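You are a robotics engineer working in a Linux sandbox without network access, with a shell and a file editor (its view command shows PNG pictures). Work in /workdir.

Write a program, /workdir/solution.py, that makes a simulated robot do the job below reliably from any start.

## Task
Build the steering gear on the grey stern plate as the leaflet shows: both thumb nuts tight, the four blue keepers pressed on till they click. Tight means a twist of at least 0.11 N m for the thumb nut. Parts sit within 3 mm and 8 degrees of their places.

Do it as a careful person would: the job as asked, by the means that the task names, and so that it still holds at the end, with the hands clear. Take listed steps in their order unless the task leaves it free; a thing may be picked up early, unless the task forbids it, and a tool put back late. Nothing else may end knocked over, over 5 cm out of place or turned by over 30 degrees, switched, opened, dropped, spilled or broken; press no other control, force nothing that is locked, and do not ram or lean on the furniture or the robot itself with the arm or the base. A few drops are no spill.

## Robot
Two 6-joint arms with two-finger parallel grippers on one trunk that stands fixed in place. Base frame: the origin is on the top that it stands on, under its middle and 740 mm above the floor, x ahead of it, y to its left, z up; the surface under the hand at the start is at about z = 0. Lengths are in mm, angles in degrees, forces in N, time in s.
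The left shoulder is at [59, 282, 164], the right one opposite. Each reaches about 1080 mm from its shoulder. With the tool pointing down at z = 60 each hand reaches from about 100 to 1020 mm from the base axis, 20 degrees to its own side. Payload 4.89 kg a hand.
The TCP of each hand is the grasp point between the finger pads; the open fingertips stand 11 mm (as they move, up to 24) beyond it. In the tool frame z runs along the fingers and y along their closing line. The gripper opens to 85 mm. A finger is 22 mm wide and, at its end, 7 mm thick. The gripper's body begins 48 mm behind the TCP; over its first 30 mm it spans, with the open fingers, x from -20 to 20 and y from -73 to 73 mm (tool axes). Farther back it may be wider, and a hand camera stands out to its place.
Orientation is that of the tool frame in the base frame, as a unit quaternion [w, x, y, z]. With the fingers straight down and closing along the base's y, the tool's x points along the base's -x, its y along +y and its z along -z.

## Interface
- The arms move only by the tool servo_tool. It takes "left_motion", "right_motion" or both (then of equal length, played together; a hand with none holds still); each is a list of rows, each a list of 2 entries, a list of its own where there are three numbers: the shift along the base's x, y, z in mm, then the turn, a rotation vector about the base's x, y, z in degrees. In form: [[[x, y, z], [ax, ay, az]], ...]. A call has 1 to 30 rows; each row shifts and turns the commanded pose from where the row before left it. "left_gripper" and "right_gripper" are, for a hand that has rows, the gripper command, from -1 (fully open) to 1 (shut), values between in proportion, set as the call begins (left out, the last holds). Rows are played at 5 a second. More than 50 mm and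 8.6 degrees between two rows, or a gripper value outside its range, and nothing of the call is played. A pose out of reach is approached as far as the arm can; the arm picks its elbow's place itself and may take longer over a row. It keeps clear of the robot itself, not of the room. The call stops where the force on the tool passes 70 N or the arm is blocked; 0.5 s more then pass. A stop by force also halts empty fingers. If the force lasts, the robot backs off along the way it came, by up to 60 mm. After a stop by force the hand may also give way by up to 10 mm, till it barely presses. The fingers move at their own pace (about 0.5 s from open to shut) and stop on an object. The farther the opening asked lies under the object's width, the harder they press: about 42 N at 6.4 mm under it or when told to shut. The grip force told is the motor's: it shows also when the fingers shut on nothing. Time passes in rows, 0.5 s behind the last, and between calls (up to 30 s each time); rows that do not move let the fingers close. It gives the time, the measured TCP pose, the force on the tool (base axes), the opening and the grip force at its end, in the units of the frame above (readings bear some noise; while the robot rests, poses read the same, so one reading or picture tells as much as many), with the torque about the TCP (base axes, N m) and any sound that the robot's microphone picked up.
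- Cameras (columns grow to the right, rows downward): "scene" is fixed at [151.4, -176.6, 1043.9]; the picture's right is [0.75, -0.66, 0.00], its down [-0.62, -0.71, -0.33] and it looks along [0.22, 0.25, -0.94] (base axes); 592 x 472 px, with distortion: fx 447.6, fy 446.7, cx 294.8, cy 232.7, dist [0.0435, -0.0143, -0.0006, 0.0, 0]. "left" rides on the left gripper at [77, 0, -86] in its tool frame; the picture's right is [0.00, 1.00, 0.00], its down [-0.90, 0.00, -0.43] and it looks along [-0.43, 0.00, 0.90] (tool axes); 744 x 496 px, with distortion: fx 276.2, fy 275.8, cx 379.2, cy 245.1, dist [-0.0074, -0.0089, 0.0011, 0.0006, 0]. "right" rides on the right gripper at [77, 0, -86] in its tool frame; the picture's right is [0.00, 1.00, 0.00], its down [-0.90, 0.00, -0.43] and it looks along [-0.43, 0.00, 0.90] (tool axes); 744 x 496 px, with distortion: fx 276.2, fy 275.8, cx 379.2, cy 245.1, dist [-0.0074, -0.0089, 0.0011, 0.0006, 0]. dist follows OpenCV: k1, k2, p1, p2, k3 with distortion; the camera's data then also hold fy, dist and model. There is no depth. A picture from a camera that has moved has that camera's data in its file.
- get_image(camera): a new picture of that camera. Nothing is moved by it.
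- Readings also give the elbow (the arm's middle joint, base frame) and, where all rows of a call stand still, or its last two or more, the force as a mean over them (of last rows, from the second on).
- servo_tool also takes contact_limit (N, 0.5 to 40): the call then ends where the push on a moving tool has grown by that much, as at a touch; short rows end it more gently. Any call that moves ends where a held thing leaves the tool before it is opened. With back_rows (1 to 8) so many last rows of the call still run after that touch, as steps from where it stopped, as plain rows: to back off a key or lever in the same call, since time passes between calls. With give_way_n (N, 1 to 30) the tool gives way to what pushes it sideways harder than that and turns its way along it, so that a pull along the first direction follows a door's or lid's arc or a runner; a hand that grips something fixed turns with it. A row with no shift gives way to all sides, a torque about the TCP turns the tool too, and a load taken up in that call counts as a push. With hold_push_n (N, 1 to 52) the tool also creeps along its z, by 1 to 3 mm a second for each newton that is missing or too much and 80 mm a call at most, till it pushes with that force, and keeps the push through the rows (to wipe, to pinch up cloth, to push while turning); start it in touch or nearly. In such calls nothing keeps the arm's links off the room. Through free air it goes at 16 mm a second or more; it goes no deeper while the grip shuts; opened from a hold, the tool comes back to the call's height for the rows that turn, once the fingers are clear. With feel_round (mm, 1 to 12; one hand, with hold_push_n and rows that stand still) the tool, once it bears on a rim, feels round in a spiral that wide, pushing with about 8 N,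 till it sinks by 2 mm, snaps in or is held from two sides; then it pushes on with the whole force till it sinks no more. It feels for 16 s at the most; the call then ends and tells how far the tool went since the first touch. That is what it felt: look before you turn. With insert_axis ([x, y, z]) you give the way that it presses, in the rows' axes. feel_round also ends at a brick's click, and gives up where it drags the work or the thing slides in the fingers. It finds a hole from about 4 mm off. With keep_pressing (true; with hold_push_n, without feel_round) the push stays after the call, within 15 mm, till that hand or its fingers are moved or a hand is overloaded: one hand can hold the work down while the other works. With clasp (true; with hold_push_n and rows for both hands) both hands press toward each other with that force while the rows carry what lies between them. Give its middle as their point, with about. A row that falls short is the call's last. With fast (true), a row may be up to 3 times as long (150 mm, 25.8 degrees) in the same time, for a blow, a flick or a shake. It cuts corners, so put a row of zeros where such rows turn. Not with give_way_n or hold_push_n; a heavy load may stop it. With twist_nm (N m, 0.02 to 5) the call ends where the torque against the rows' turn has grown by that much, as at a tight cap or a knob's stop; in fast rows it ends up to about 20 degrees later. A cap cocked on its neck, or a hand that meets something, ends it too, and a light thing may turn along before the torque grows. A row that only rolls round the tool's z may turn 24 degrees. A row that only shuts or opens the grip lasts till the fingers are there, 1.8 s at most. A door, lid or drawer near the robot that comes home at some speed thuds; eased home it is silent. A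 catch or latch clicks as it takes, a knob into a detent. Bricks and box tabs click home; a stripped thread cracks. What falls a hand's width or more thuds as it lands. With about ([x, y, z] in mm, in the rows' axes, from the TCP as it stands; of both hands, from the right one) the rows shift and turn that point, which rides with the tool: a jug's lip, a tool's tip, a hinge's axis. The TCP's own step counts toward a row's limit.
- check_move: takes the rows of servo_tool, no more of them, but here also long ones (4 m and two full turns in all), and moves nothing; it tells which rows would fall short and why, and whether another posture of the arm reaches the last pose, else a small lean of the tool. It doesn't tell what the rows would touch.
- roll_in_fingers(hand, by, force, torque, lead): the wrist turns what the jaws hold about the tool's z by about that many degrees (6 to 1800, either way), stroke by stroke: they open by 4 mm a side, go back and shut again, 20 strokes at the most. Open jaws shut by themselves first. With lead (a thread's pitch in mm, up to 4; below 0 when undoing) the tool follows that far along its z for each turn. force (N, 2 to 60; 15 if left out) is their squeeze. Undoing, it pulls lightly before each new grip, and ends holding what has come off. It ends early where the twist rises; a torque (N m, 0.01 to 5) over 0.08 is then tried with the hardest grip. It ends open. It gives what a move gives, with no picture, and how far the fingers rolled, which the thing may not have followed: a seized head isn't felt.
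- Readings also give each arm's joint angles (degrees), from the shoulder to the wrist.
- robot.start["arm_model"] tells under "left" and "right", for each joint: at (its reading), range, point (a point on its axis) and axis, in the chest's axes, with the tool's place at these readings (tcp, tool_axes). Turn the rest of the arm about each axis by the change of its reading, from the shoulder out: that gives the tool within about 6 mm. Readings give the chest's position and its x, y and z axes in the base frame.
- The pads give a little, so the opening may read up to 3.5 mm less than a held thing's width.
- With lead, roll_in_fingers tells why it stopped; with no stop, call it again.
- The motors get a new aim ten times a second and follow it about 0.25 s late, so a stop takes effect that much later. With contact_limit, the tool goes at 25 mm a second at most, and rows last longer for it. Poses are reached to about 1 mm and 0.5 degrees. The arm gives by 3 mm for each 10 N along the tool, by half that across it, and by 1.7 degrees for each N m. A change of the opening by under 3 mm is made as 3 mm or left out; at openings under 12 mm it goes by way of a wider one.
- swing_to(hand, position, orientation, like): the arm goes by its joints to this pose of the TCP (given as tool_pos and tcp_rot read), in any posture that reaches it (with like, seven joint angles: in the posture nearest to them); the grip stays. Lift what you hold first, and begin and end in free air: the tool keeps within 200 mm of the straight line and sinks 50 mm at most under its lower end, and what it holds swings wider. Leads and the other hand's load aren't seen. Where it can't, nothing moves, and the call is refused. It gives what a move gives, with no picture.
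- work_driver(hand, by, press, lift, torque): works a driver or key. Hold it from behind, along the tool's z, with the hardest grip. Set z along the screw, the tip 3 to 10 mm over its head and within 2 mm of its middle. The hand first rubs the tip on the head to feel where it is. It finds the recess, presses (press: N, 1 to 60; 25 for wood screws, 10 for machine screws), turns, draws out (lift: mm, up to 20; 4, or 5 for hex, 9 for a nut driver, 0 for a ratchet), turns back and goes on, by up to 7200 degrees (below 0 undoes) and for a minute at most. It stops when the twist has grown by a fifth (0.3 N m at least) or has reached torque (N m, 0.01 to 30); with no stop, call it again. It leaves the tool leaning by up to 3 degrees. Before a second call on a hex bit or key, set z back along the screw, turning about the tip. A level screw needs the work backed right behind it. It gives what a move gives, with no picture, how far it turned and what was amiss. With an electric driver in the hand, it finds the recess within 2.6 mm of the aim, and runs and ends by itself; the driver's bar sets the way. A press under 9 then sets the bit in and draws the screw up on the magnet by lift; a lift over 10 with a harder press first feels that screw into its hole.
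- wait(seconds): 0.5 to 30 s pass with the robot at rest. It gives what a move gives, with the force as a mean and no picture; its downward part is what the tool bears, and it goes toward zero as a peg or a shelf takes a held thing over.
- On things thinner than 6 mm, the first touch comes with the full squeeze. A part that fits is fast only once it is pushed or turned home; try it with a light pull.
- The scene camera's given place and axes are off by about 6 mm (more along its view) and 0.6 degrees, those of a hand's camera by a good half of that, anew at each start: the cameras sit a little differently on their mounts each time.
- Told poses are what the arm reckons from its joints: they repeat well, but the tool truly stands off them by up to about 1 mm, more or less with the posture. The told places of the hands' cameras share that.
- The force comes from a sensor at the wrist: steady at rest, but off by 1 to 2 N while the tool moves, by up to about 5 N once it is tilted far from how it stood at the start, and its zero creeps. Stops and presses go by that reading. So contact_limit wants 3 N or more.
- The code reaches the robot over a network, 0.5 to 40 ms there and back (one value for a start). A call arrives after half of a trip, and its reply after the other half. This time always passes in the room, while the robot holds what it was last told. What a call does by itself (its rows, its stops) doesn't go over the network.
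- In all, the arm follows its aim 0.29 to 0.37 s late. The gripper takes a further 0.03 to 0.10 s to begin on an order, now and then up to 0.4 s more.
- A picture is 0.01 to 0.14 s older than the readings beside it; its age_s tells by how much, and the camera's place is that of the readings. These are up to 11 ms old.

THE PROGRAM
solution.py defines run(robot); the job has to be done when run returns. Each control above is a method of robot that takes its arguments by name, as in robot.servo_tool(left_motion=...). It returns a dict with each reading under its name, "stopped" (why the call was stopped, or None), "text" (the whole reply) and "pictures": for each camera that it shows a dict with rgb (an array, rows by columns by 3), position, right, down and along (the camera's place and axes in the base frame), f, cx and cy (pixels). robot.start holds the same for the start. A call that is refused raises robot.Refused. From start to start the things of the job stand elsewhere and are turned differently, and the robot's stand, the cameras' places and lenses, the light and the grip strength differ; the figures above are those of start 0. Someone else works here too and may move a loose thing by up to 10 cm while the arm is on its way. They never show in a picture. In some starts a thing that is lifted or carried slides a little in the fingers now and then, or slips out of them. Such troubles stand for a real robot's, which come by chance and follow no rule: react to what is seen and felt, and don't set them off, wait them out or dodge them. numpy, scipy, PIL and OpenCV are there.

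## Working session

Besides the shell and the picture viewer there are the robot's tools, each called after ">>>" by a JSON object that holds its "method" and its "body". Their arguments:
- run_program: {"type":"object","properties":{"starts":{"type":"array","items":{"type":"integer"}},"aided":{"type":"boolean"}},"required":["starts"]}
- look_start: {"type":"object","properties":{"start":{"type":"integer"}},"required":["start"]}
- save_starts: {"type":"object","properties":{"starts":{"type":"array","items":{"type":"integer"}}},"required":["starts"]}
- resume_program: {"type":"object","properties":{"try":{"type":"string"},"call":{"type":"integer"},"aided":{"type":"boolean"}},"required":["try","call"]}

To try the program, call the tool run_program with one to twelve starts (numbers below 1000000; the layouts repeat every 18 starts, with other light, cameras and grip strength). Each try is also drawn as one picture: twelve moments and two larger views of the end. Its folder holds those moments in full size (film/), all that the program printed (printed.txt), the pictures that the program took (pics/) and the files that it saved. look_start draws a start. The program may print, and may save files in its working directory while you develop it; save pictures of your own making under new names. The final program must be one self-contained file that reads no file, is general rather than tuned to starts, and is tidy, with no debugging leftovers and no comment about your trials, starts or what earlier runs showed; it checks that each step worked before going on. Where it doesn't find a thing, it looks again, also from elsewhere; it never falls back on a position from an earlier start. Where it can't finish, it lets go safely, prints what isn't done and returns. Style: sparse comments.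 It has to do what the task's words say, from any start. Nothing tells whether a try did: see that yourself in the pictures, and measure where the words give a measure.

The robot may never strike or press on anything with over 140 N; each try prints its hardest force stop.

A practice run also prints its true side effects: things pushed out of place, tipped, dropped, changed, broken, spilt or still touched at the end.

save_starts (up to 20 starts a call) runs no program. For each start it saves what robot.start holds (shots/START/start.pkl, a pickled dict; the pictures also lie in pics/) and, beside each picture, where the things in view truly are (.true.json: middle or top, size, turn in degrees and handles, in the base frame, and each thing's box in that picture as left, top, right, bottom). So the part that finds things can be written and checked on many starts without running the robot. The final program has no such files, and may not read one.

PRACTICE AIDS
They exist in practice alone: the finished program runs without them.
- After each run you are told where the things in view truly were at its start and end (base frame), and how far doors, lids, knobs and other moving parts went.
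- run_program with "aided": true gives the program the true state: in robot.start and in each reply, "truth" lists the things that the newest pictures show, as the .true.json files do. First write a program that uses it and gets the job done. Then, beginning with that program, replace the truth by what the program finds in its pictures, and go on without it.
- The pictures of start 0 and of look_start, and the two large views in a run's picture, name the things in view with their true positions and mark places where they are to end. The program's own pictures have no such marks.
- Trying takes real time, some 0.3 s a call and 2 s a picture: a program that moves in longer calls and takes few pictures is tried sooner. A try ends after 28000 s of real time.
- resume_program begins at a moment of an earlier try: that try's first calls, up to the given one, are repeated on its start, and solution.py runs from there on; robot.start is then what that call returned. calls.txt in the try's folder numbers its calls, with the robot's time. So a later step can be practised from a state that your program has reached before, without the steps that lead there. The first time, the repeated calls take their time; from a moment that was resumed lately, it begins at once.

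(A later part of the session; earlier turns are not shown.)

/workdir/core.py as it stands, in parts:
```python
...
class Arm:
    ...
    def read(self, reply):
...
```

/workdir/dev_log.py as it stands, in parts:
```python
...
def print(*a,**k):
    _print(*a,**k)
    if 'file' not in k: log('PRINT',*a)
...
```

```bash
cd /workdir && for s in 70 75; do python3 - <<EOF
import re
L=open('/workdir/runs/038_start$s/log.txt').read().split('\n')
i=min(k for k,l in enumerate(L) if l.startswith('PICK keeper'))
j=min(k for k in range(i,len(L)) if 'glide<steer' in L[k])
for l in L[j-1:j+19]:
    if ' wait ' not in l: print(re.sub(r'(left|right) joints allow.*|own.*','',l)[:200])
print()
EOF
done
```

```text
MEASURE m60 keeper 0.79 at [-40.64  49.6   85.12] moved [ 0.2   0.45 -0.39] [ 1.31 -0.77  0.07] tilt 2.5 sup [(array([-0.35, 49.85, 63.97]), np.float64(1.4))] 
#773 1130s r serv glide<steer p[-42.12  46.99 111.4 ] F[0.1 1.4 1.4] T[-0.2   0.04  0.  ] g14.1/35.1  
#774 1132s r serv feel<tap_in p[-42.54  47.09 106.6 ] F[-1.2  1.6  2.7] T[-0.17  0.08  0.01] g14.1/35.0  
#775 1133s r serv feel<push_home p[-41.84  47.39 106.7 ] F[-0.5  0.9  0.8] T[-0.11 -0.05  0.01] g14.1/34.5 stopped in row 3 (right hand): TOUCH 
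#776 1134s r serv push_home<insert p[-41.94  47.39 106.8 ] F[-0.4  0.7  0.9] T[-0.08 -0.04  0.01] g14.1/34.7  
#777 1135s r serv glide<insert p[-41.69  47.58 118.19] F[-0.5  1.2  0.3] T[-0.16 -0.06 -0.02] g14.1/34.8  
MEASURE m61 keeper 0.76 at [-40.6   48.89  90.44] moved [-0.2  -0.28  0.04] [1.03 0.22 0.06] tilt 2.6 sup [(array([-0.27, 50.12, 64.06]), np.float64(2.3))] 
#782 1139s r serv glide<line_up p[-41.82  47.88 113.1 ] F[-0.2  1.   2. ] T[-0.13 -0.01 -0.01] g14.1/34.9  
MEASURE m62 keeper 0.8 at [-40.51  48.63  85.22] moved [ 0.26  0.01 -0.  ] [-0.1  -0.21 -0.  ] tilt 1.9 sup [(array([-0.24, 49.94, 64.01]), np.float64(1.8))] 
#787 1143s r serv glide<steer p[-41.42  47.39 111.69] F[-0.5  0.2  1. ] T[-0.03 -0.08  0.03] g14.1/34.5  
#788 1145s r serv glide<steer p[-41.02  47.79 111.89] F[0.4 1.3 0.1] T[-0.18  0.05 -0.01] g14.1/34.8  
#789 1147s r serv feel<tap_in p[-41.15  47.9  106.19] F[-0.9  1.   0.4] T[-0.13 -0.12  0.  ] g14.1/35.0  
#790 1150s r serv feel<push_home p[-41.67  48.1  101.6 ] F[-1.3  1.7  1.7] T[-0.23 -0.06 -0.01] g14.1/35.5 stopped in row 10 (right hand): TOUCH 
#791 1151s r serv push_home<insert p[-41.57  48.1  101.7 ] F[-1.6  1.2  1.7] T[-0.17 -0.1  -0.01] g14.1/35.0  
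#792 1152s r serv grip<release p[-41.57  48.1  101.6 ] F[-1.   1.1  0.8] T[-0.16 -0.12  0.  ] g23.0/0.1  
#793 1153s r serv release<fit_part p[-42.51  47.28 113.9 ] F[-1.1  1.1  0. ] T[-0.15 -0.16 -0.02] g23.7/0.2  

MEASURE m62 keeper 0.89 at [-39.71  51.    85.69] moved [-0.16  0.06 -0.14] [ 0.11  0.32 -0.  ] tilt 1.4 sup [(array([ 0.24, 48.73, 64.04]), np.float64(-2.3))] 
#836 1171s l serv glide<steer p[-39.76  51.83 112.08] F[0.2 0.  0.3] T[-0.01  0.03  0.01] g13.7/30.0  
#837 1173s l serv feel<tap_in p[-40.07  51.72 107.58] F[-1.  -0.4  2.5] T[0.01 0.08 0.01] g13.7/29.4  
#838 1175s l serv feel<push_home p[-40.67  51.62 107.08] F[ 0.  -0.2  1.6] T[-0.02  0.1   0.01] g13.7/30.2 stopped in row 4 (left hand): TOUCH 
#839 1176s l serv push_home<insert p[-40.67  51.62 107.08] F[ 0.1 -0.1  1.3] T[0.   0.14 0.  ] g13.7/29.5  
#840 1177s l serv glide<insert p[-40.84  51.83 118.98] F[ 0.4 -0.3 -0.5] T[ 0.02  0.05 -0.01] g13.7/29.7  
MEASURE m63 keeper 0.82 at [-40.46  50.91  91.76] moved [ 0.31 -0.18  0.17] [ 1.33 -1.1   0.04] tilt 1.3 sup [(array([-0.11, 48.89, 64.05]), np.float64(-2.1))] 
#845 1181s l serv glide<line_up p[-39.56  52.73 113.08] F[ 0.6 -0.1  0.1] T[-0.02  0.09  0.  ] g13.7/29.7  
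MEASURE m64 keeper 0.86 at [-40.11  51.14  85.86] moved [-0.28  0.31  0.05] [ 0.06  0.72 -0.03] tilt 2.1 sup [(array([-0.12, 48.93, 64.18]), np.float64(-2.1))] 
#850 1185s l serv glide<steer p[-39.76  53.03 111.98] F[0.7 0.  0.6] T[-0.01  0.1   0.  ] g13.7/29.6  
#851 1186s l serv glide<steer p[-39.86  52.43 112.18] F[0.6 0.1 0.4] T[-0.04  0.07  0.  ] g13.7/29.8  
#852 1189s l serv feel<tap_in p[-39.87  52.62 106.88] F[ 0.5 -0.3  0.4] T[0.02 0.06 0.01] g13.7/29.8  
#853 1191s l serv feel<push_home p[-39.99  52.32 102.18] F[-0.1  0.2  1.3] T[-0.05  0.08  0.01] g13.7/29.6 stopped in row 11 (left hand): TOUCH 
#854 1192s l serv push_home<insert p[-39.99  52.32 102.18] F[-0.3  0.5  1. ] T[-0.09  0.04  0.01] g13.7/29.9  
#855 1193s l serv grip<release p[-39.99  52.32 102.18] F[0.3 0.3 0.3] T[-0.06  0.03  0.01] g22.4/0.1  
#856 1194s l serv release<fit_part p[-40.06  53.53 113.68] F[ 0.5 -0.4 -0.3] T[ 0.04  0.06 -0.01] g22.4/0.0  
```

```bash
cd /workdir && md5sum solution.py final_039.py && wc -l solution.py src/*.py
```

```text
001fb6ba85c32e15a150cfb8fa3bbffd  solution.py
001fb6ba85c32e15a150cfb8fa3bbffd  final_039.py
  2431 solution.py
    91 src/a_geom.py
   148 src/b_shape.py
   103 src/c_parts.py
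   223 src/d_vision.py
   234 src/e_arm.py
   205 src/f_cell.py
   309 src/g_find.py
   140 src/h_survey.py
   255 src/i_grasp.py
   215 src/j_hands.py
   211 src/k_build.py
   297 src/l_fasten.py
  4862 total
```

```bash
cd /workdir && cat src/k_build.py
```

```text
# ---------------------------------------------------------------- fitting the parts

TAPS = [rot(Z, yaw) @ X * radius for radius, count in ((0, 1), (0.5, 5), (1.1, 8)) for yaw in np.arange(count) * 360 / count]
LINK_DIP, FAIR_SCORE = 5.0, -0.38
HIGHEST = dict.fromkeys(KIT, 2.3) | {"nut": 8.0, "keeper": 4.5}


def eye_of(link):
    return X * (link.shape.high[0] - 7)


class Seat:
    """A place for a part: on the plate, or so far from the pins, shafts or holes of the parts that it goes on.

    The part starts to go in at entry above it, with the tool leaning by steepest at most, and is pushed home with push.
    """

    def __init__(self, kind, at, entry, steepest, push, yaws=(0,), on=()):
        self.kind, self.at, self.entry, self.steepest, self.push, self.yaws = kind, at, entry, steepest, push, yaws
        self.on, self.part, self.fast, self.presses = on, None, False, 0

    def supports(self):
        return [seat.part for seat, _ in self.on]

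    def pins(self):
        return np.array([seat.part.pose(point) for seat, point in self.on])

    def pose(self, plate):
        if self.kind == "keeper":
            (below, point), = self.on
            return below.part.pose @ Pose(point + self.at)
        ahead = np.subtract(*self.pins()) if self.kind in LINKS else plate.R[:, 0]
        return Pose(self.pins().mean(0) + self.at if self.on else plate(self.at), rot(Z, heading(ahead)))


def leaflet_seats():
    """The seats in the leaflet's order."""
    servo = Seat("servo", (-100, 40, 12), 15.5, 22, 8)
    nuts = [Seat("nut", (*at, 52), 12, 12, 3, ALL_ROUND) for at in STUDS]
    bushes = [Seat("bush", (*at, 35.6), 18, 12, 12, ALL_ROUND) for at in TUBES]
    red, green = [Seat(kind, 0 * Z, 32.5, 65, 5, on=[(bush, (0, 0, 28.3))]) for kind, bush in zip(TILLERS, bushes)]
    horn = Seat("horn", -12 * Z, 12, 12, 12, on=[(servo, (0, -14, 64))])
    pins = [(red, (-40, 0, PIN_TOP)), (green, (-40, 0, PIN_TOP)), (green, (-70, 0, PIN_TOP)), (horn, (30, 0, PIN_TOP))]
    links = [Seat(kind, -14.5 * Z, 14.5, 12, 4, (0, 180), ends) for kind, ends in zip(LINKS, (pins[:2], pins[2:]))]
    keepers = [Seat("keeper", -9 * Z, 9, 12, 3, ALL_ROUND, [pin]) for pin in pins]
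    return [servo, *nuts, *bushes, red, green, horn, *links, *keepers]


class Fitter(Hands):
    """Brings parts to their seats."""

    def aim_for(self, seat, near):
        """The seat's pose, turned as near to a pose as the part's symmetry allows."""
        goal = seat.pose(self.plate.pose)
        if seat.kind in ROUND:
            return Pose(goal.p, between(near.R[:, 2], goal.R[:, 2]) @ near.R)
        return min((goal.turned(rot(Z, yaw)) for yaw in seat.yaws), key=lambda pose: pose.gap_to(near)[1])

    def height(self, seat, part):
        return part.pose.p[2] - seat.pose(self.plate.pose).p[2]

    def sits(self, seat, part):
        """Whether a part is in its seat; it may still have to be swung round, screwed down or pressed on."""
        goal = self.aim_for(seat, squared(part).pose)
        askew = angle(part.pose.R[:, 2], Z) if seat.kind in SWINGING else goal.gap_to(part.pose)[1]
        aside = part.pose.p - goal.p if seat.kind in SWINGING else part.middle - goal(part.shape.middle)
        if seat.kind in LINKS and abs(np.linalg.norm(np.subtract(*seat.pins())) - 2 * eye_of(part)[0]) > 4:
            return False
        return np.hypot(*aside[:2]) < 2.5 and askew < 9 and -3 < self.height(seat, part) < HIGHEST[seat.kind]

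    def fetch(self, seat):
        """Takes a part for a seat in a grasp that serves there, by way of the mat if it has to."""
        goal = seat.pose(self.plate.pose)
        goal = Pose(goal.p, rot(Z, heading(goal.R[:, 0])))
        for attempt in range(7):
            parts = [squared(part) for part in self.things(*self.fitted) if part.name == seat.kind]
            if not parts:
                raise Trouble(f"no {seat.kind} is in sight")

            def onward(body):
                return self.plan(body, goal, seat.yaws, seat.steepest, self.things(part))

            plans, stopover = [], None
            for part in parts:
                self.costs = {}
                plans.append((onward(part), part))
            plan, chosen = max(plans, key=lambda pair: pair[0].score if pair[0] else -np.inf)
            for part in parts if not plan or plan.score < FAIR_SCORE - 0.2 * attempt else ():
                self.costs = {}
                if stopover := self.plan_stopover(part, onward):
                    break
            if stopover:
                self.pick(part, stopover)
                self.lay_down(stopover.arm, stopover.goal)
            elif plan:
                self.pick(chosen, plan)
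                return plan
            else:
                self.free(parts[attempt % len(parts)])
            self.search(seat.kind)
        raise Trouble(f"the {seat.kind} doesn't come to lie well")

    def carry(self, seat, plan):
        """Takes the held part high over its seat, and the other hand to where it can watch."""
        arm, tool = plan.arm, plan.goal @ plan.arm.grasp.inv()
        high = 60 if seat.kind == "servo" else seat.entry + 14
        tools = [tool.shifted(Z * high), tool, backed(tool, 40), tool.shifted(Z * (high + 15))]
        self.approach(arm, tools)
        marks = np.vstack([plan.goal.shifted(Z * rise)(arm.held.shape.points[::25]) for rise in (seat.entry, high)])
        self.post_watcher(arm, marks.mean(0), marks, tools)

    def line_up(self, arm, seat):
        """Brings the held part to just above its seat, by what both cameras show."""
        part, above = arm.held, Pose(Z * (seat.entry + 3))
        score = self.measure(part, seat.supports(), spreads_in(arm.at.R, 2.5, 0.8, 2.5, 3, 6, 3), 8)
        for _ in range(4):
            if score < 0.55 or abs(arm.gap - arm.pinch) > 2.2 or angle(part.pose.R[:, 2], Z) > 25:
                raise Trouble(f"the {part.name} doesn't sit well in the fingers")
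            tool = self.aim_for(seat, part.pose) @ above @ arm.grasp.inv()
            arm.glide(Pose(np.r_[tool.p[:2], max(tool.p[2], arm.aim.p[2])], tool.R), tool, step=8, turn=3)
            score = self.measure(part, seat.supports(), spreads_in(arm.at.R, 1, 1, 1, 1.5, 3, 1.5), 4)
            off, askew = part.pose.gap_to(self.aim_for(seat, part.pose) @ above)
            if off < 1.5 and askew < 1.5:
                return

    def tap_in(self, arm, place, tip=(0, 0, 0), lift=1.0):
        """Taps round about till the held part's tip goes in; place(shift) is its pose with the tip so far off the rim."""
        part, rim = arm.held, place(0 * Z)(tip)[2]
        for offset in TAPS:
            arm.steer([place(offset + 1.5 * Z + shift * (1, 1, lift)) @ arm.grasp.inv() for shift in arm.zigzag()])
            arm.feel(-Z * 5.5, 0.7, 5)
            if part.pose(tip)[2] < rim - 2.5:
                return True
            arm.move(arm.aim.shifted(Z * 2.5))
        return False

    def hook_on(self, arm, seat):
        """Puts a link's first eye on its pin, swings that tiller till the second eye is over its own, and lowers it."""
        part, tiller = arm.held, seat.supports()[0]
        level = self.aim_for(seat, part.pose)
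        first, second = seat.pins()
        eye = eye_of(part) * np.sign(level.local(first)[0])
        turns = np.arange(-20, 20, 0.02)
        spoke = (first - tiller.pose.p) * (1, 1, 0)
        arc = first + np.outer(np.cos(np.radians(turns)) - 1, spoke) + np.outer(np.sin(np.radians(turns)), np.cross(Z, spoke))

        def spanning(a, b):
            R = between(level.R @ eye, a - b) @ level.R
            return Pose(a - R @ eye, R)

        def swung(target, dip):
            return np.abs(np.linalg.norm(arc - Z * dip - target * (1, 1, 0) - Z * second[2], axis=1) - 2 * abs(eye[0])).argmin()

        def over_second(shift):
            return spanning(arc[swung(second + shift, LINK_DIP)] + Z * (shift[2] - LINK_DIP), second + shift)

        if not (self.tap_in(arm, spanning(first, second + Z * LINK_DIP).shifted, eye)
                and self.tap_in(arm, over_second, -eye, lift=0)):
            return False
        best = swung(second, 0)
        for body in self.fitted:
            if body is tiller or body.name in TILLERS and seat.kind == "drag link":
                body.pose = body.pose.turned(rot(Z, turns[best]))
            elif body.name == "tie bar":
                body.pose = body.pose.shifted((arc[best] - first) * 4 / 7)
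        arm.move(arm.aim.turned(between(part.pose.R @ eye, first - second), part.pose(-eye * 0.6)), step=1, turn=1)
        return True

    def push_home(self, arm, seat):
        """Lowers the held part till it bears; tells whether it has gone all the way."""
        part, down = arm.held, -seat.pose(self.plate.pose).R[:, 2]
        for _ in range(5 if seat.push > 3 else 0):
            arm.feel(down * max(0.5, self.height(seat, part) - 1), 1.5, 6)
            if self.height(seat, part) < 1.5:
                break
        arm.feel(down * (np.clip(self.height(seat, part), 0, 8) + 1 + seat.push / 3), 0.7, seat.push)
        arm.move(arm.at)
        return self.height(seat, part) < HIGHEST[seat.kind]

    def insert(self, arm, seat):
        for _ in range(3):
            self.line_up(arm, seat)
            above = arm.aim.p[2] + 6
            rim = self.aim_for(seat, arm.held.pose) @ Pose(Z * seat.entry)
            entered = self.hook_on(arm, seat) if seat.kind in LINKS else self.tap_in(arm, rim.shifted)
            if entered and self.push_home(arm, seat):
                return
            arm.glide(arm.aim.shifted(Z * (above - arm.aim.p[2])), step=3, contact_limit=15)
        raise Trouble(f"the {arm.held.name} doesn't go in")

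    def fit_part(self, seat):
        self.search(seat.kind)
        for arm in self.arms:
            arm.clicked = False
        part = next((part for part in self.things(*self.fitted) if part.name == seat.kind and self.sits(seat, part)), None)
        if not part:
            plan = self.fetch(seat)
            arm, part = plan.arm, plan.arm.held
            self.carry(seat, plan)
            self.insert(arm, seat)
            self.release(arm)
            score = self.measure(part, seat.supports(), spreads(0.8, 0.8, 3, 2, 2, 4), 6)
            if seat.kind in LINKS:
                score = min(score, *[agreement(part.views, body, self.things(), slack=1.0)[0] for body in seat.supports()])
            if score < 0.55 or not self.sits(seat, part):
                self.lose(part)
                raise Trouble(f"the {part.name} hasn't stayed in its seat")
        seat.part, seat.fast = part, seat.kind == "keeper" and any(arm.clicked for arm in self.arms)
        self.fitted.append(part)
```

```bash
cd /workdir && cat src/j_hands.py
```

```text
# ---------------------------------------------------------------- picking up and laying down

class Hands(Planner):
    """Picks parts up, lays them down and watches them in the fingers."""

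    def confirm(self, view, part):
        """Raises Trouble where the view shows that the part, or a loose one near it, has been moved."""
        moved = [body for body in self.things(*self.fixtures, *self.fitted)
                 if np.linalg.norm(body.middle - part.middle) < 110 + body.shape.radius
                 and not self.shown(body, [view], 0.5 if body is part else 0.38)]
        for body in moved:
            self.lose(body)
        if moved:
            raise Trouble(f"the {moved[0].name} isn't where it was")

    def take(self, part, plan):
        """Shuts the fingers on a part."""
        arm = plan.arm
        arm.grip(plan.opening)
        try:
            self.approach(arm, [backed(part.pose @ plan.tool, back) for back in (90, 0)])
        except Trouble:
            self.spurned.append((arm, part.pose @ plan.tool))
            raise
        views = []
        for back in (90, 32):
            arm.glide(backed(part.pose @ plan.tool, back), step=25)
            views.append(self.look(arm))
            self.confirm(views[-1], part)
            fit(part.views + views, [(part, spreads(1.5, 1.5, 0.5, 0.7, 0.7, 3))], others=self.things(part), reach=4)
        fit(views[-1:], [(part, spreads(0.5, 0.5, 0.1, 0.1, 0.1, 0.5))], others=self.things(part), reach=3, cameras=False)
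        tool = part.pose @ plan.tool
        arm.glide(backed(tool, 27), step=8)
        early = arm.feel(23 * tool.R[:, 2], 4, 4) or arm.feel(4 * tool.R[:, 2], 1, 3)
        if early:
            arm.move(backed(arm.aim, 0.6))
            if np.linalg.norm(arm.at.p - tool.p) > 2.8:
                arm.move(backed(tool, 40), step=10)
                self.spurned.append((arm, tool))
                if part not in self.fitted:
                    self.lose(part)
                raise Trouble(f"the fingers met something on the way to the {part.name}")
        arm.grip(0)
        arm.held, arm.width, arm.taken = part, plan.width, part.pose
        arm.grasp = plan.tool.inv().shifted(arm.at.local(tool.p) * (1, 0, 1))

    def pick(self, part, plan):
        arm = plan.arm
        self.take(part, plan)
        arm.glide(arm.aim.shifted(Z * 6), step=2)
        arm.glide(arm.aim.shifted(Z * 30), step=10)
        if not arm.holds():
            raise Trouble(f"the {part.name} isn't in the fingers")
        arm.pinch = arm.gap

    def release(self, arm):
        """Opens the fingers and draws the hand back."""
        arm.held = None
        arm.grip(arm.width + 2 * PLAY)
        arm.move(backed(arm.aim, 12), step=4)
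        arm.move(backed(arm.aim, 23), step=12)

    def lay_down(self, arm, goal):
        part = arm.held
        tool = goal @ arm.grasp.inv()
        self.approach(arm, [tool.shifted(Z * 25), tool, backed(tool, 35)])
        if not arm.feel(-Z * 17, 4, 4) and arm.feel(-Z * 14, 1, 3):
            arm.move(arm.aim.shifted(Z * 0.3))
        self.release(arm)
        self.lose(part)

    def set_aside(self, arm):
        """Lays what the arm holds on a free spot, the way up that it was found."""
        part, self.costs = arm.held, {}
        goals = [resting(part.shape, turn @ arm.taken.R, spot).shifted(Z * 3)
                 for spot in self.free_spots(part) for turn in ROUNDABOUT[::3]]
        tools = [goal @ arm.grasp.inv() for goal in goals]
        costs = [self.strain(arm, tool) + min(5, self.cramp(tool.shifted(Z * 3), arm.width, self.things())) for tool in tools]
        self.spurned.append((arm, tools[np.argmin(costs)]))
        self.lay_down(arm, goals[np.argmin(costs)])

    def free(self, part):
        """Changes how a part lies that no plan suits: tips it over, shoves it, or takes a loose neighbour away."""
        neighbours = [body for body in self.things(part, *self.fixtures, *self.fitted) if part.clearance(body, 20) < 15]
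        for body in (part, *neighbours):
            self.costs = {}
            if plan := self.plan_aside(squared(body)):
                self.pick(body, plan)
                return self.lay_down(plan.arm, plan.goal)
            if plan := self.plan_shove(body):
                return self.shove(body, *plan)
        self.lose(part)
        raise Trouble(f"the {part.name} can't be reached where it lies")

    def shove(self, part, arm, tool, stroke):
        """Pushes a part out of its corner with the shut fingers."""
        self.spurned.append((arm, tool))
        arm.grip(0)
        self.approach(arm, [backed(tool, 75), tool, tool.shifted(stroke)])
        self.lose(part)
        if not arm.feel(tool.p - arm.aim.p, 4, 4):
            arm.feel(stroke, 3, 7)
            arm.move(tool, step=6, contact_limit=15)
        arm.move(backed(tool, 75), step=10, contact_limit=15)

    def withdraw(self, arm):
        """Lifts a hand out of wherever it is; a part that is caught there, or has left the fingers, is given up."""
        arm.rest()
        arm.aim, arm.booked, part = arm.at, [], arm.held
        rise = np.clip(160 - arm.aim.p[2], 0, 70)
        if part:
            caught = part in self.fitted or not arm.holds() or arm.move(arm.aim.shifted(Z * rise), step=5, contact_limit=8)
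            if caught not in (None, FELL_SHORT) or not arm.holds():
                self.release(arm)
                if part not in self.fitted:
                    self.lose(part)
        elif rise:
            arm.move(backed(arm.aim, 30), step=8, contact_limit=15)
        if not arm.held:
            arm.move(arm.aim.shifted(Z * np.clip(160 - arm.aim.p[2], 0, 70)), step=10, contact_limit=15)

    def recover(self):
        """After trouble: lifts the hands and lays down what they hold."""
        for _ in range(4):
            for arm in self.arms:
                self.withdraw(arm)
                self.unfold(arm)
            try:
                for arm in self.arms:
                    if arm.held:
                        self.set_aside(arm)
                return
            except Trouble as trouble:
                print(trouble)
        for arm in self.arms:
            if arm.held:
                arm.move(arm.aim.shifted(-Z * arm.held.points[:, 2].min()), step=4, contact_limit=4)
                self.lose(arm.held)
                self.release(arm)

    def post_watcher(self, arm, target, marks, tools):
        """Takes the other arm to where its camera sees the marks round a target, clear of these poses of this arm."""
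        watcher = self.other(arm)
        hand = gripper_at(tools[0], arm.gap)
        sight = unit(tools[0](CAMERA.p) - target)
        choices = []
        for azimuth, slant in itertools.product(range(0, 360, 15), (45, 58, 68)):
            way = rot(Z, azimuth) @ rot(Y, slant) @ Z
            seen = in_sight(target + 180 * way, marks, hand + self.things(*self.fitted), np.zeros((0, 4))).mean()
            merit = seen + 0.6 * np.linalg.norm(np.cross(way, sight)[:2]) + 0.5 * abs(np.cross(way, sight)[2])
            choices += [(merit - distance / 250, viewpoint(target, azimuth, slant, distance, roll, squint))
                        for distance in (150, 185, 230) for roll in range(0, 360, 45) for squint in (2, 13, 25)]
        watcher.grip(20)
        arm.booked = [q for q in (arm.joints(tool, strict=False) for tool in tools) if q is not None]
        here, ranked = watcher.posture, []
        for merit, pose in choices:
            q = watcher.joints(pose)
            if q is not None:
                across, down, depth = (pose @ CAMERA).local(marks).T
                merit -= 2 * np.mean((np.abs(across) > 1.15 * depth) | (down < -0.8 * depth) | (down > 0.1 * depth))
                ranked.append((merit - np.abs(q - here).sum() / 2500 - 0.1 * ((q[4] - 90) / 70) ** 2, q, pose))
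        ranked.sort(key=lambda choice: -choice[0])
        tries, least = 0, 12
        for i in range(0, len(ranked), 40):
            batch = ranked[i:i + 40]
            for (_, _, pose), room in zip(batch, self.room(watcher, [q for _, q, _ in batch])):
                if room > least and tries < 6:
                    tries += 1
                    try:
                        self.travel(watcher, pose, shoo=False)
                    except Trouble:
                        break
                    if arm.allowed(tools):
                        arm.booked = []
                        return
                    least += 6
        raise Trouble("the other hand finds no place to watch from")

    def measure(self, part, supports, spread, reach):
        """Fits a part and what it goes on to a picture from each hand; tells how well it shows."""
        views = [self.look(arm) for arm in self.arms]
        for body in (part, *supports):
            body.views = views
        holders = [arm for arm in self.arms if arm.held is part]
        self.fit_together(views, part, supports, spread, reach, holders[0].at if holders else Pose(part.middle, rot(X, 90)))
        for arm in holders:
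            arm.grasp = arm.at.inv() @ part.pose
        return agreement(views, part, self.things(), slack=1.0)[0]

    def fit_together(self, views, part, supports, spread, reach, frame):
        """While the part shows poorly, it is also tried shifted along the frame's axes and turned about its y."""
        def merit(body):
            scores = np.array([agreement([view], body, things, slack=1.0) for view in views])
            weights = np.minimum(scores[:, 1], 50)
            return scores[:, 0] @ weights / max(weights.sum(), 60)

        things, start = self.things(part), part.pose
        loose = [(part, spread)] + [(body, spreads(0.6, 0.6, 0.3, 1, 1, 1 + 4 * (body.name in SWINGING))) for body in supports]
        fit(views, loose, [self.plate], self.things(part, self.plate, *supports), reach)
        for _ in range(3):
            score = merit(part)
            if score > 0.85:
                return
            poses = [start] + [pose.shifted(4 * way) for pose in (start, part.pose) for way in np.vstack([frame.R.T, -frame.R.T])]
            poses += [part.pose.turned(rot(frame.R[:, 1], turn), frame.p) for turn in (-10, 10)]
            rivals = [Body(part.shape, pose) for pose in poses]
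            for rival in rivals:
                fit(views, [(rival, spread / 4)], others=things, reach=4, cameras=False)
            best = max(rivals, key=merit)
            if merit(best) < score + 0.03:
                return
            start = part.pose = best.pose
            fit(views, loose, [self.plate], self.things(part, self.plate, *supports), 3)
```

```bash
cd /workdir && cat src/l_fasten.py
```

```text
# ---------------------------------------------------------------- fastening, and the whole job

NUT_GRIP_LEVEL, NUT_LIGHT_GAP, NUT_OPEN_GAP = 67.2, 18.5, 31.0
RUN_TWIST, TIGHT_TWIST, PROOF_TWIST = 0.1, 0.25, 0.18
HUB_WIDTH, TILLER_PLAY = 16.0, Pose(2.5 * X, rot(Y, -1.6))
TOPS = {"red tiller": 18, "green tiller": 18, "horn": 14, "keeper": 13}


class Builder(Fitter):
    def __init__(self, robot):
        super().__init__(robot)
        self.seats, self.centred = leaflet_seats(), False

    def wrench(self, centre, nut):
        """The arm that can turn widest round a nut, its upright pose in mid turn, and half of the turn."""
        tools, things = [Pose(centre, upright(yaw)) for yaw in range(0, 360, 5)], self.things(nut)
        free = [finger_room(tool, 22, things) > 1.5 and hand_room(tool, 22, things) > 3 for tool in tools]
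        for half in (120, 90, 60, 50, 45, 40, 30, 20):
            options = []
            for arm, (i, tool) in itertools.product(self.arms, enumerate(tools)):
                q = arm.joints(tool)
                if q is not None and abs(q[5]) + half < 165 and np.roll(free, half // 5 - i)[:2 * half // 5 + 1].all():
                    options.append((self.strain(arm, tool), arm, tool))
            for strain, arm, tool in sorted(options, key=lambda option: option[0]):
                turns = [tool.turned(rot(Z, turn)) for turn in np.linspace(-half, half, 9)]
                if strain < np.inf and all(self.clear(arm, pose, hand=False, alone=True) for pose in turns):
                    return arm, tool, half
        raise Trouble("there is no room to turn the nut")

    def tighten(self, seat):
        """Runs a nut down in strokes with a light grip, tightens it with a hard one, and tries whether it holds."""
        nut = seat.part
        arm, tool, half = self.wrench(self.plate.pose((*seat.at[:2], NUT_GRIP_LEVEL + tip_reach(21))), nut)
        arm.grip(NUT_OPEN_GAP)
        self.approach(arm, [tool.shifted(Z * 25)] + [tool.turned(rot(Z, turn)) for turn in np.linspace(-half, half, 9)])
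        if arm.feel(-Z * 25, 4, 5):
            self.spurned.append((arm, tool))
            raise Trouble("the fingers met something on the way to the nut")
        turned, stiff = 0, False
        while not seat.fast and turned < 4500:
            back = wrap(heading(arm.aim.R[:, 0]) - heading(tool.R[:, 0])) - half
            arm.roll(back, 23.5, NUT_OPEN_GAP, np.clip(tool.p - arm.aim.p, -3, 3))
            if stiff:
                stiff, stroke = arm.roll(min(2 * half - 10, 50), 2, 0, twist_nm=TIGHT_TWIST)
                if stiff:
                    arm.rest(1.0)
                    held, slip = arm.roll(8, 1, 0, twist_nm=PROOF_TWIST)
                    seat.fast = held and slip < 4
            else:
                stiff, stroke = arm.roll(2 * half, 23.5, NUT_LIGHT_GAP, -0.8 * Z, twist_nm=RUN_TWIST)
                stiff |= turned > 2600
                if arm.gap < 19:
                    arm.grip(0)
            turned += max(stroke, 30)
            if arm.gap < 17:
                self.unseat(seat)
                raise Trouble("the nut isn't on its stud")
        arm.grip(NUT_OPEN_GAP)
        arm.move(backed(arm.aim, 35), step=8)
        nut.pose = self.aim_for(seat, nut.pose)
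        score = self.measure(nut, [], spreads(0.3, 0.3, 3, 0.5, 0.5, 4), 5)
        if not seat.fast or score > 0.6 and self.height(seat, nut) > 3:
            seat.fast = False
            raise Trouble("the nut doesn't get tight on the servo")

    def stance(self, points, support, keeper):
        """The arm and pose to hold the support down at one point, and the other's pose to press the keeper at the next."""
        options = {}
        for arm, role in itertools.product(self.arms, (0, 1)):
            options[arm, role], things = [], self.things(self.seats[0].part, *(support, keeper)[:role + 1])
            for azimuth, lean in itertools.product(range(0, 360, 20), (15, 25, 35, 45, 55)):
                pose = prod(points[role], azimuth, lean)
                cost = self.strain(arm, pose) + (lean / 100) ** 2
                if cost < np.inf and min(leeway(body, things, 5) for body in gripper_at(pose.shifted(-Z * 3 * role), 0)) > 2:
                    balls = np.delete(arm.balls(arm.joints(pose), 0), LINK_BALLS + np.array([0, 1, 4, 5]), 0)
                    options[arm, role].append((cost, pose, balls))
        pairs = []
        for arm in self.arms:
            for (a, hold, own), (b, press, theirs) in itertools.product(options[arm, 0], options[self.other(arm), 1]):
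                room = (cdist(own[:, :3], theirs[:, :3]) - own[:, 3:] - theirs[:, 3]).min()
                apart = gripper_at(hold, 0)[0].clearance(gripper_at(press, 0)[0], 9) if room > 8 else 0
                if apart > 4:
                    pairs.append((a + b - min(room, 25) / 100 - min(apart, 9) / 40, (arm, hold, press)))
        if not pairs:
            raise Trouble("there is no room to press the keeper on")
        return min(pairs, key=lambda pair: pair[0])[1]

    def press_on(self, seat):
        """One hand holds the hub down, so that the arm stays level, while the other presses the keeper till it clicks."""
        keeper, (support,) = seat.part, seat.supports()
        away = unit((support.pose.p - keeper.pose.p) * (1, 1, 0))

        def points():
            return np.array([support.pose(Z * TOPS[support.name]) + 4.5 * away, keeper.pose(Z * TOPS["keeper"])])

        planned = points()
        holder, hold, press = self.stance(planned, support, keeper)
        presser = self.other(holder)
        self.spurned.append((presser, press))
        for arm in self.arms:
            arm.grip(0)
            arm.clicked = False
        self.approach(holder, [backed(hold, 50), hold])
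        self.travel(presser, backed(press, 50), shoo=False)
        if self.measure(keeper, [support], spreads(1.5, 1.5, 1, 1, 1, 4), 6) < 0.55 or not self.sits(seat, keeper):
            raise Trouble("the keeper doesn't show on its pin")
        hold, press = [pose.shifted(shift + Z * rise) for pose, shift, rise in zip((hold, press), points() - planned, (3, 5))]
        holder.glide(backed(hold, 12), hold, step=10)
        presser.glide(backed(press, 12), press, step=10)
        holder.read(presser.rest())
        zeros = holder.force, presser.force
        if not holder.feel(-Z * 8, 0.7, 3):
            raise Trouble(f"the fingers don't meet the {support.name}")
        for push in (12, 32, 32):
            holder.bear(zeros[0], 2 * away - Z * push)
        for _ in range(16):
            load = presser.force - zeros[1]
            if load[2] > 22 or presser.at.p[2] < press.p[2] - 10:
                break
            presser.move(presser.aim.shifted(load * (1, 1, 0) / 8 - Z * 1.3), step=0.8)
            presser.rest()
            if presser.clicked:
                seat.fast = True
                break
        for arm, pose in ((presser, press), (holder, hold)):
            arm.move(pose, step=1.5)
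            arm.move(backed(pose, 45), step=15)
        seat.fast |= holder.clicked or presser.clicked
        seat.presses += 1
        score = self.measure(keeper, [support], spreads(1, 1, 1, 1, 1, 4), 4)
        if not seat.fast or score < 0.55:
            raise Trouble("the keeper hasn't clicked on")

    def swing_round(self, part, goal):
        """Turns a tiller or the horn to a pose by its hub, with all that is linked to it; tells whether there was room."""
        plan = self.plan(part, goal, (0,), 12, self.things(part))
        if plan:
            arm = plan.arm
            self.take(part, plan)
            turn, shift = rotvec(goal.R @ part.pose.R.T), goal.p + Z - part.pose.p
            poses = [part.pose.turned(spin(turn * share)).shifted(shift * share) for share in (0.25, 0.5, 0.75, 1)]
            arm.move(*[pose @ arm.grasp.inv() for pose in poses], turn=2)
            arm.feel(-Z * 3, 0.7, 4)
            arm.move(arm.at)
            self.release(arm)
        return bool(plan)

    def level(self, tiller):
        """Pushes a tiller's hub against the far side of its bush, where its arm stays level; tells whether there was room."""
        away, opening = unit(tiller.pose.R[:, 0] * (1, 1, 0)), HUB_WIDTH + 2 * PLAY
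        tools = [Pose(tiller.pose(Z * 9) + Z * tip_reach(opening), upright(heading(away) + side)) for side in (90, -90)]
        options = [(self.strain(arm, tool) + self.cramp(tool, HUB_WIDTH, self.things(tiller)), arm, tool)
                   for arm in self.arms for tool in tools]
        cost, arm, tool = min(options, key=lambda option: option[0])
        if cost < np.inf:
            arm.grip(opening)
            self.approach(arm, [backed(tool, 40), tool])
            if not arm.feel(-Z * 40, 4, 4):
                arm.feel(away * 9, 0.7, 4)
                arm.move(tool, step=0.7)
            arm.move(backed(tool, 40), step=10)
        return cost < np.inf

    def straighten(self, seat, swing, sag, tries=4):
        """Sets a tiller or the horn amidships and level, within so many degrees; tells whether it is."""
        part, (below, point) = seat.part, seat.on[0]
        goal = (below.pose(self.plate.pose) @ Pose(point)).shifted(seat.at)
        goal = goal @ TILLER_PLAY if seat.kind in TILLERS else goal
        for attempt in range(tries + 1):
            amidships = abs(wrap(heading(part.pose.R[:, 0]) - heading(goal.R[:, 0]))) < swing + min(attempt / 3, 0.6)
            if amidships and angle(part.pose.R[:, 2], Z) < sag:
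                return True
            self.costs, fitted = {}, set(self.fitted)
            if attempt == tries or not (amidships and seat.kind in TILLERS and self.level(part) or self.swing_round(part, goal)):
                return False
            self.review()
            if fitted != set(self.fitted):
                raise Trouble("the parts don't sit as they did")

    def centre(self):
        self.review()
        if all(seat.part for seat in self.seats):
            red, green, horn = [seat for seat in self.seats if seat.kind in SWINGING]
            for seat, swing, sag in ((green, 1.5, 2.2), (red, 2.5, 3.0), (horn, 3.5, 5.0)):
                self.straighten(seat, swing, sag)
            self.centred = self.straighten(green, 1.2, 1.8, tries=8) or self.straighten(green, 1.5, 4.0)
        if not self.centred:
            raise Trouble("the gear doesn't stand amidships")

    def unseat(self, seat):
        """Gives up a seat's part, and what was fitted on it, to be looked for anew."""
        for other in self.seats:
            if other.part and any(below is seat for below, _ in other.on):
                self.unseat(other)
        self.lose(seat.part)
        seat.part, seat.fast, seat.presses, self.centred = None, False, 0, False

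    def review(self):
        """Looks which parts are in their seats, up to the first empty one, and how the linkage has swung."""
        def best(poses):
            near, spread = self.things(seat.part), ANYHOW if seat.on else SEATED
            bodies = [refit(Body(SHAPES[seat.kind], pose, seat.kind), views, near, 5, spread) for pose in poses]
            scores = [agreement(views, body, near, slack=1.0) for body in bodies]
            scores = [score * min(1, count / 60) * self.sits(seat, body) for body, (score, count) in zip(bodies, scores)]
            return bodies[np.argmax(scores)], max(scores)

        views = self.look_round(self.plate.pose((-50, 0, 0)), 200, 55)
        if len(views) < 3:
            raise Trouble("the hands find no places to look at the plate from")
        fit(views, [], [self.plate], self.things(self.plate), reach=4)
        awaited = next((seat.kind for seat in self.seats if not seat.part), None)
        for seat in self.seats:
            if not seat.part and not (seat.kind == awaited and awaited in self.missing() and all(seat.supports())):
                continue
            pose = seat.part.pose if seat.part else seat.pose(self.plate.pose)
            poses = [pose] + [self.aim_for(seat, pose).shifted(Z * rise) for rise in (0, 4)]
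            found, score = best(poses)
            if score < 0.75 and seat.kind in SWINGING:
                found, score = best(poses + [pose.turned(rot(Z, yaw)) for yaw in range(-180, 180, 5)])
            carrying = any(other.part and below is seat for other in self.seats for below, _ in other.on)
            if not seat.part and score > 0.7:
                seat.part = found
                self.parts.append(found)
                self.fitted.append(found)
            if seat.part and score > 0.5:
                seat.part.pose, seat.part.views = found.pose, views
            elif seat.part and not (seat.fast or carrying):
                self.unseat(seat)

    def next_step(self):
        """What the leaflet asks for next, in words and as a call."""
        for seat in self.seats:
            if not seat.part:
                return f"fit the {seat.kind}", functools.partial(self.in_line, self.fit_part, seat)
            if seat.kind == "nut" and not seat.fast:
                return "tighten the nut", functools.partial(self.tighten, seat)
        for seat in self.seats:
            if seat.kind == "keeper" and not seat.fast and seat.presses < 4:
                return "press the keeper on", functools.partial(self.in_line, self.press_on, seat)
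        return None if self.centred else ("centre the linkage", self.centre)

    def in_line(self, action, seat):
        """Straightens what a seat's part goes on, where that has swung or sagged far, and then acts."""
        for below, _ in seat.on:
            if below.kind in SWINGING:
                self.straighten(below, 6, 4.7 if action == self.press_on else 5.5)
        action(seat)

    def build(self):
        self.find_fixtures()
        self.search()
        self.work()

    def work(self):
        """Takes the steps in turn; after trouble it looks at how things stand, and goes on from there."""
        failures, disturbed = collections.Counter(), False
        while step := self.next_step():
            words, call = step
            progress = sum(bool(seat.part) + seat.fast for seat in self.seats)
            self.caution = 20 * min(failures[progress], 3)
            try:
                if disturbed:
                    self.review()
                    disturbed = False
                else:
                    call()
                    self.spurned = []
            except Exception as trouble:
                print(f"Trouble while trying to {words}: {trouble}")
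                failures[progress] += 1
                if failures[progress] > 6 or failures.total() > 25:
                    return
                disturbed |= min(self.plate.distance(np.array([arm.at.p * (1, 1, 0) for arm in self.arms]))) < 120
                self.recover()

    def finish(self):
        """Takes the hands clear and tells what isn't done."""
        self.recover()
        for arm in self.arms:
            with contextlib.suppress(Trouble):
                self.travel(arm, arm.aim.shifted(Z * max(0, 260 - arm.aim.p[2])), shoo=False)
        undone = [f"a {seat.kind} isn't fitted" for seat in self.seats if not seat.part]
        undone += [f"a {seat.kind} isn't fast" for seat in self.seats
                   if seat.part and seat.kind in ("nut", "keeper") and not seat.fast]
        undone += [] if self.centred else ["the linkage isn't centred"]
        print("Not done: " + "; ".join(undone) if undone else "The steering gear is built.")


def run(robot):
    builder = Builder(robot)
    try:
        builder.build()
    except Exception as trouble:
        print(f"Stopped: {trouble!r}")
    builder.finish()
```

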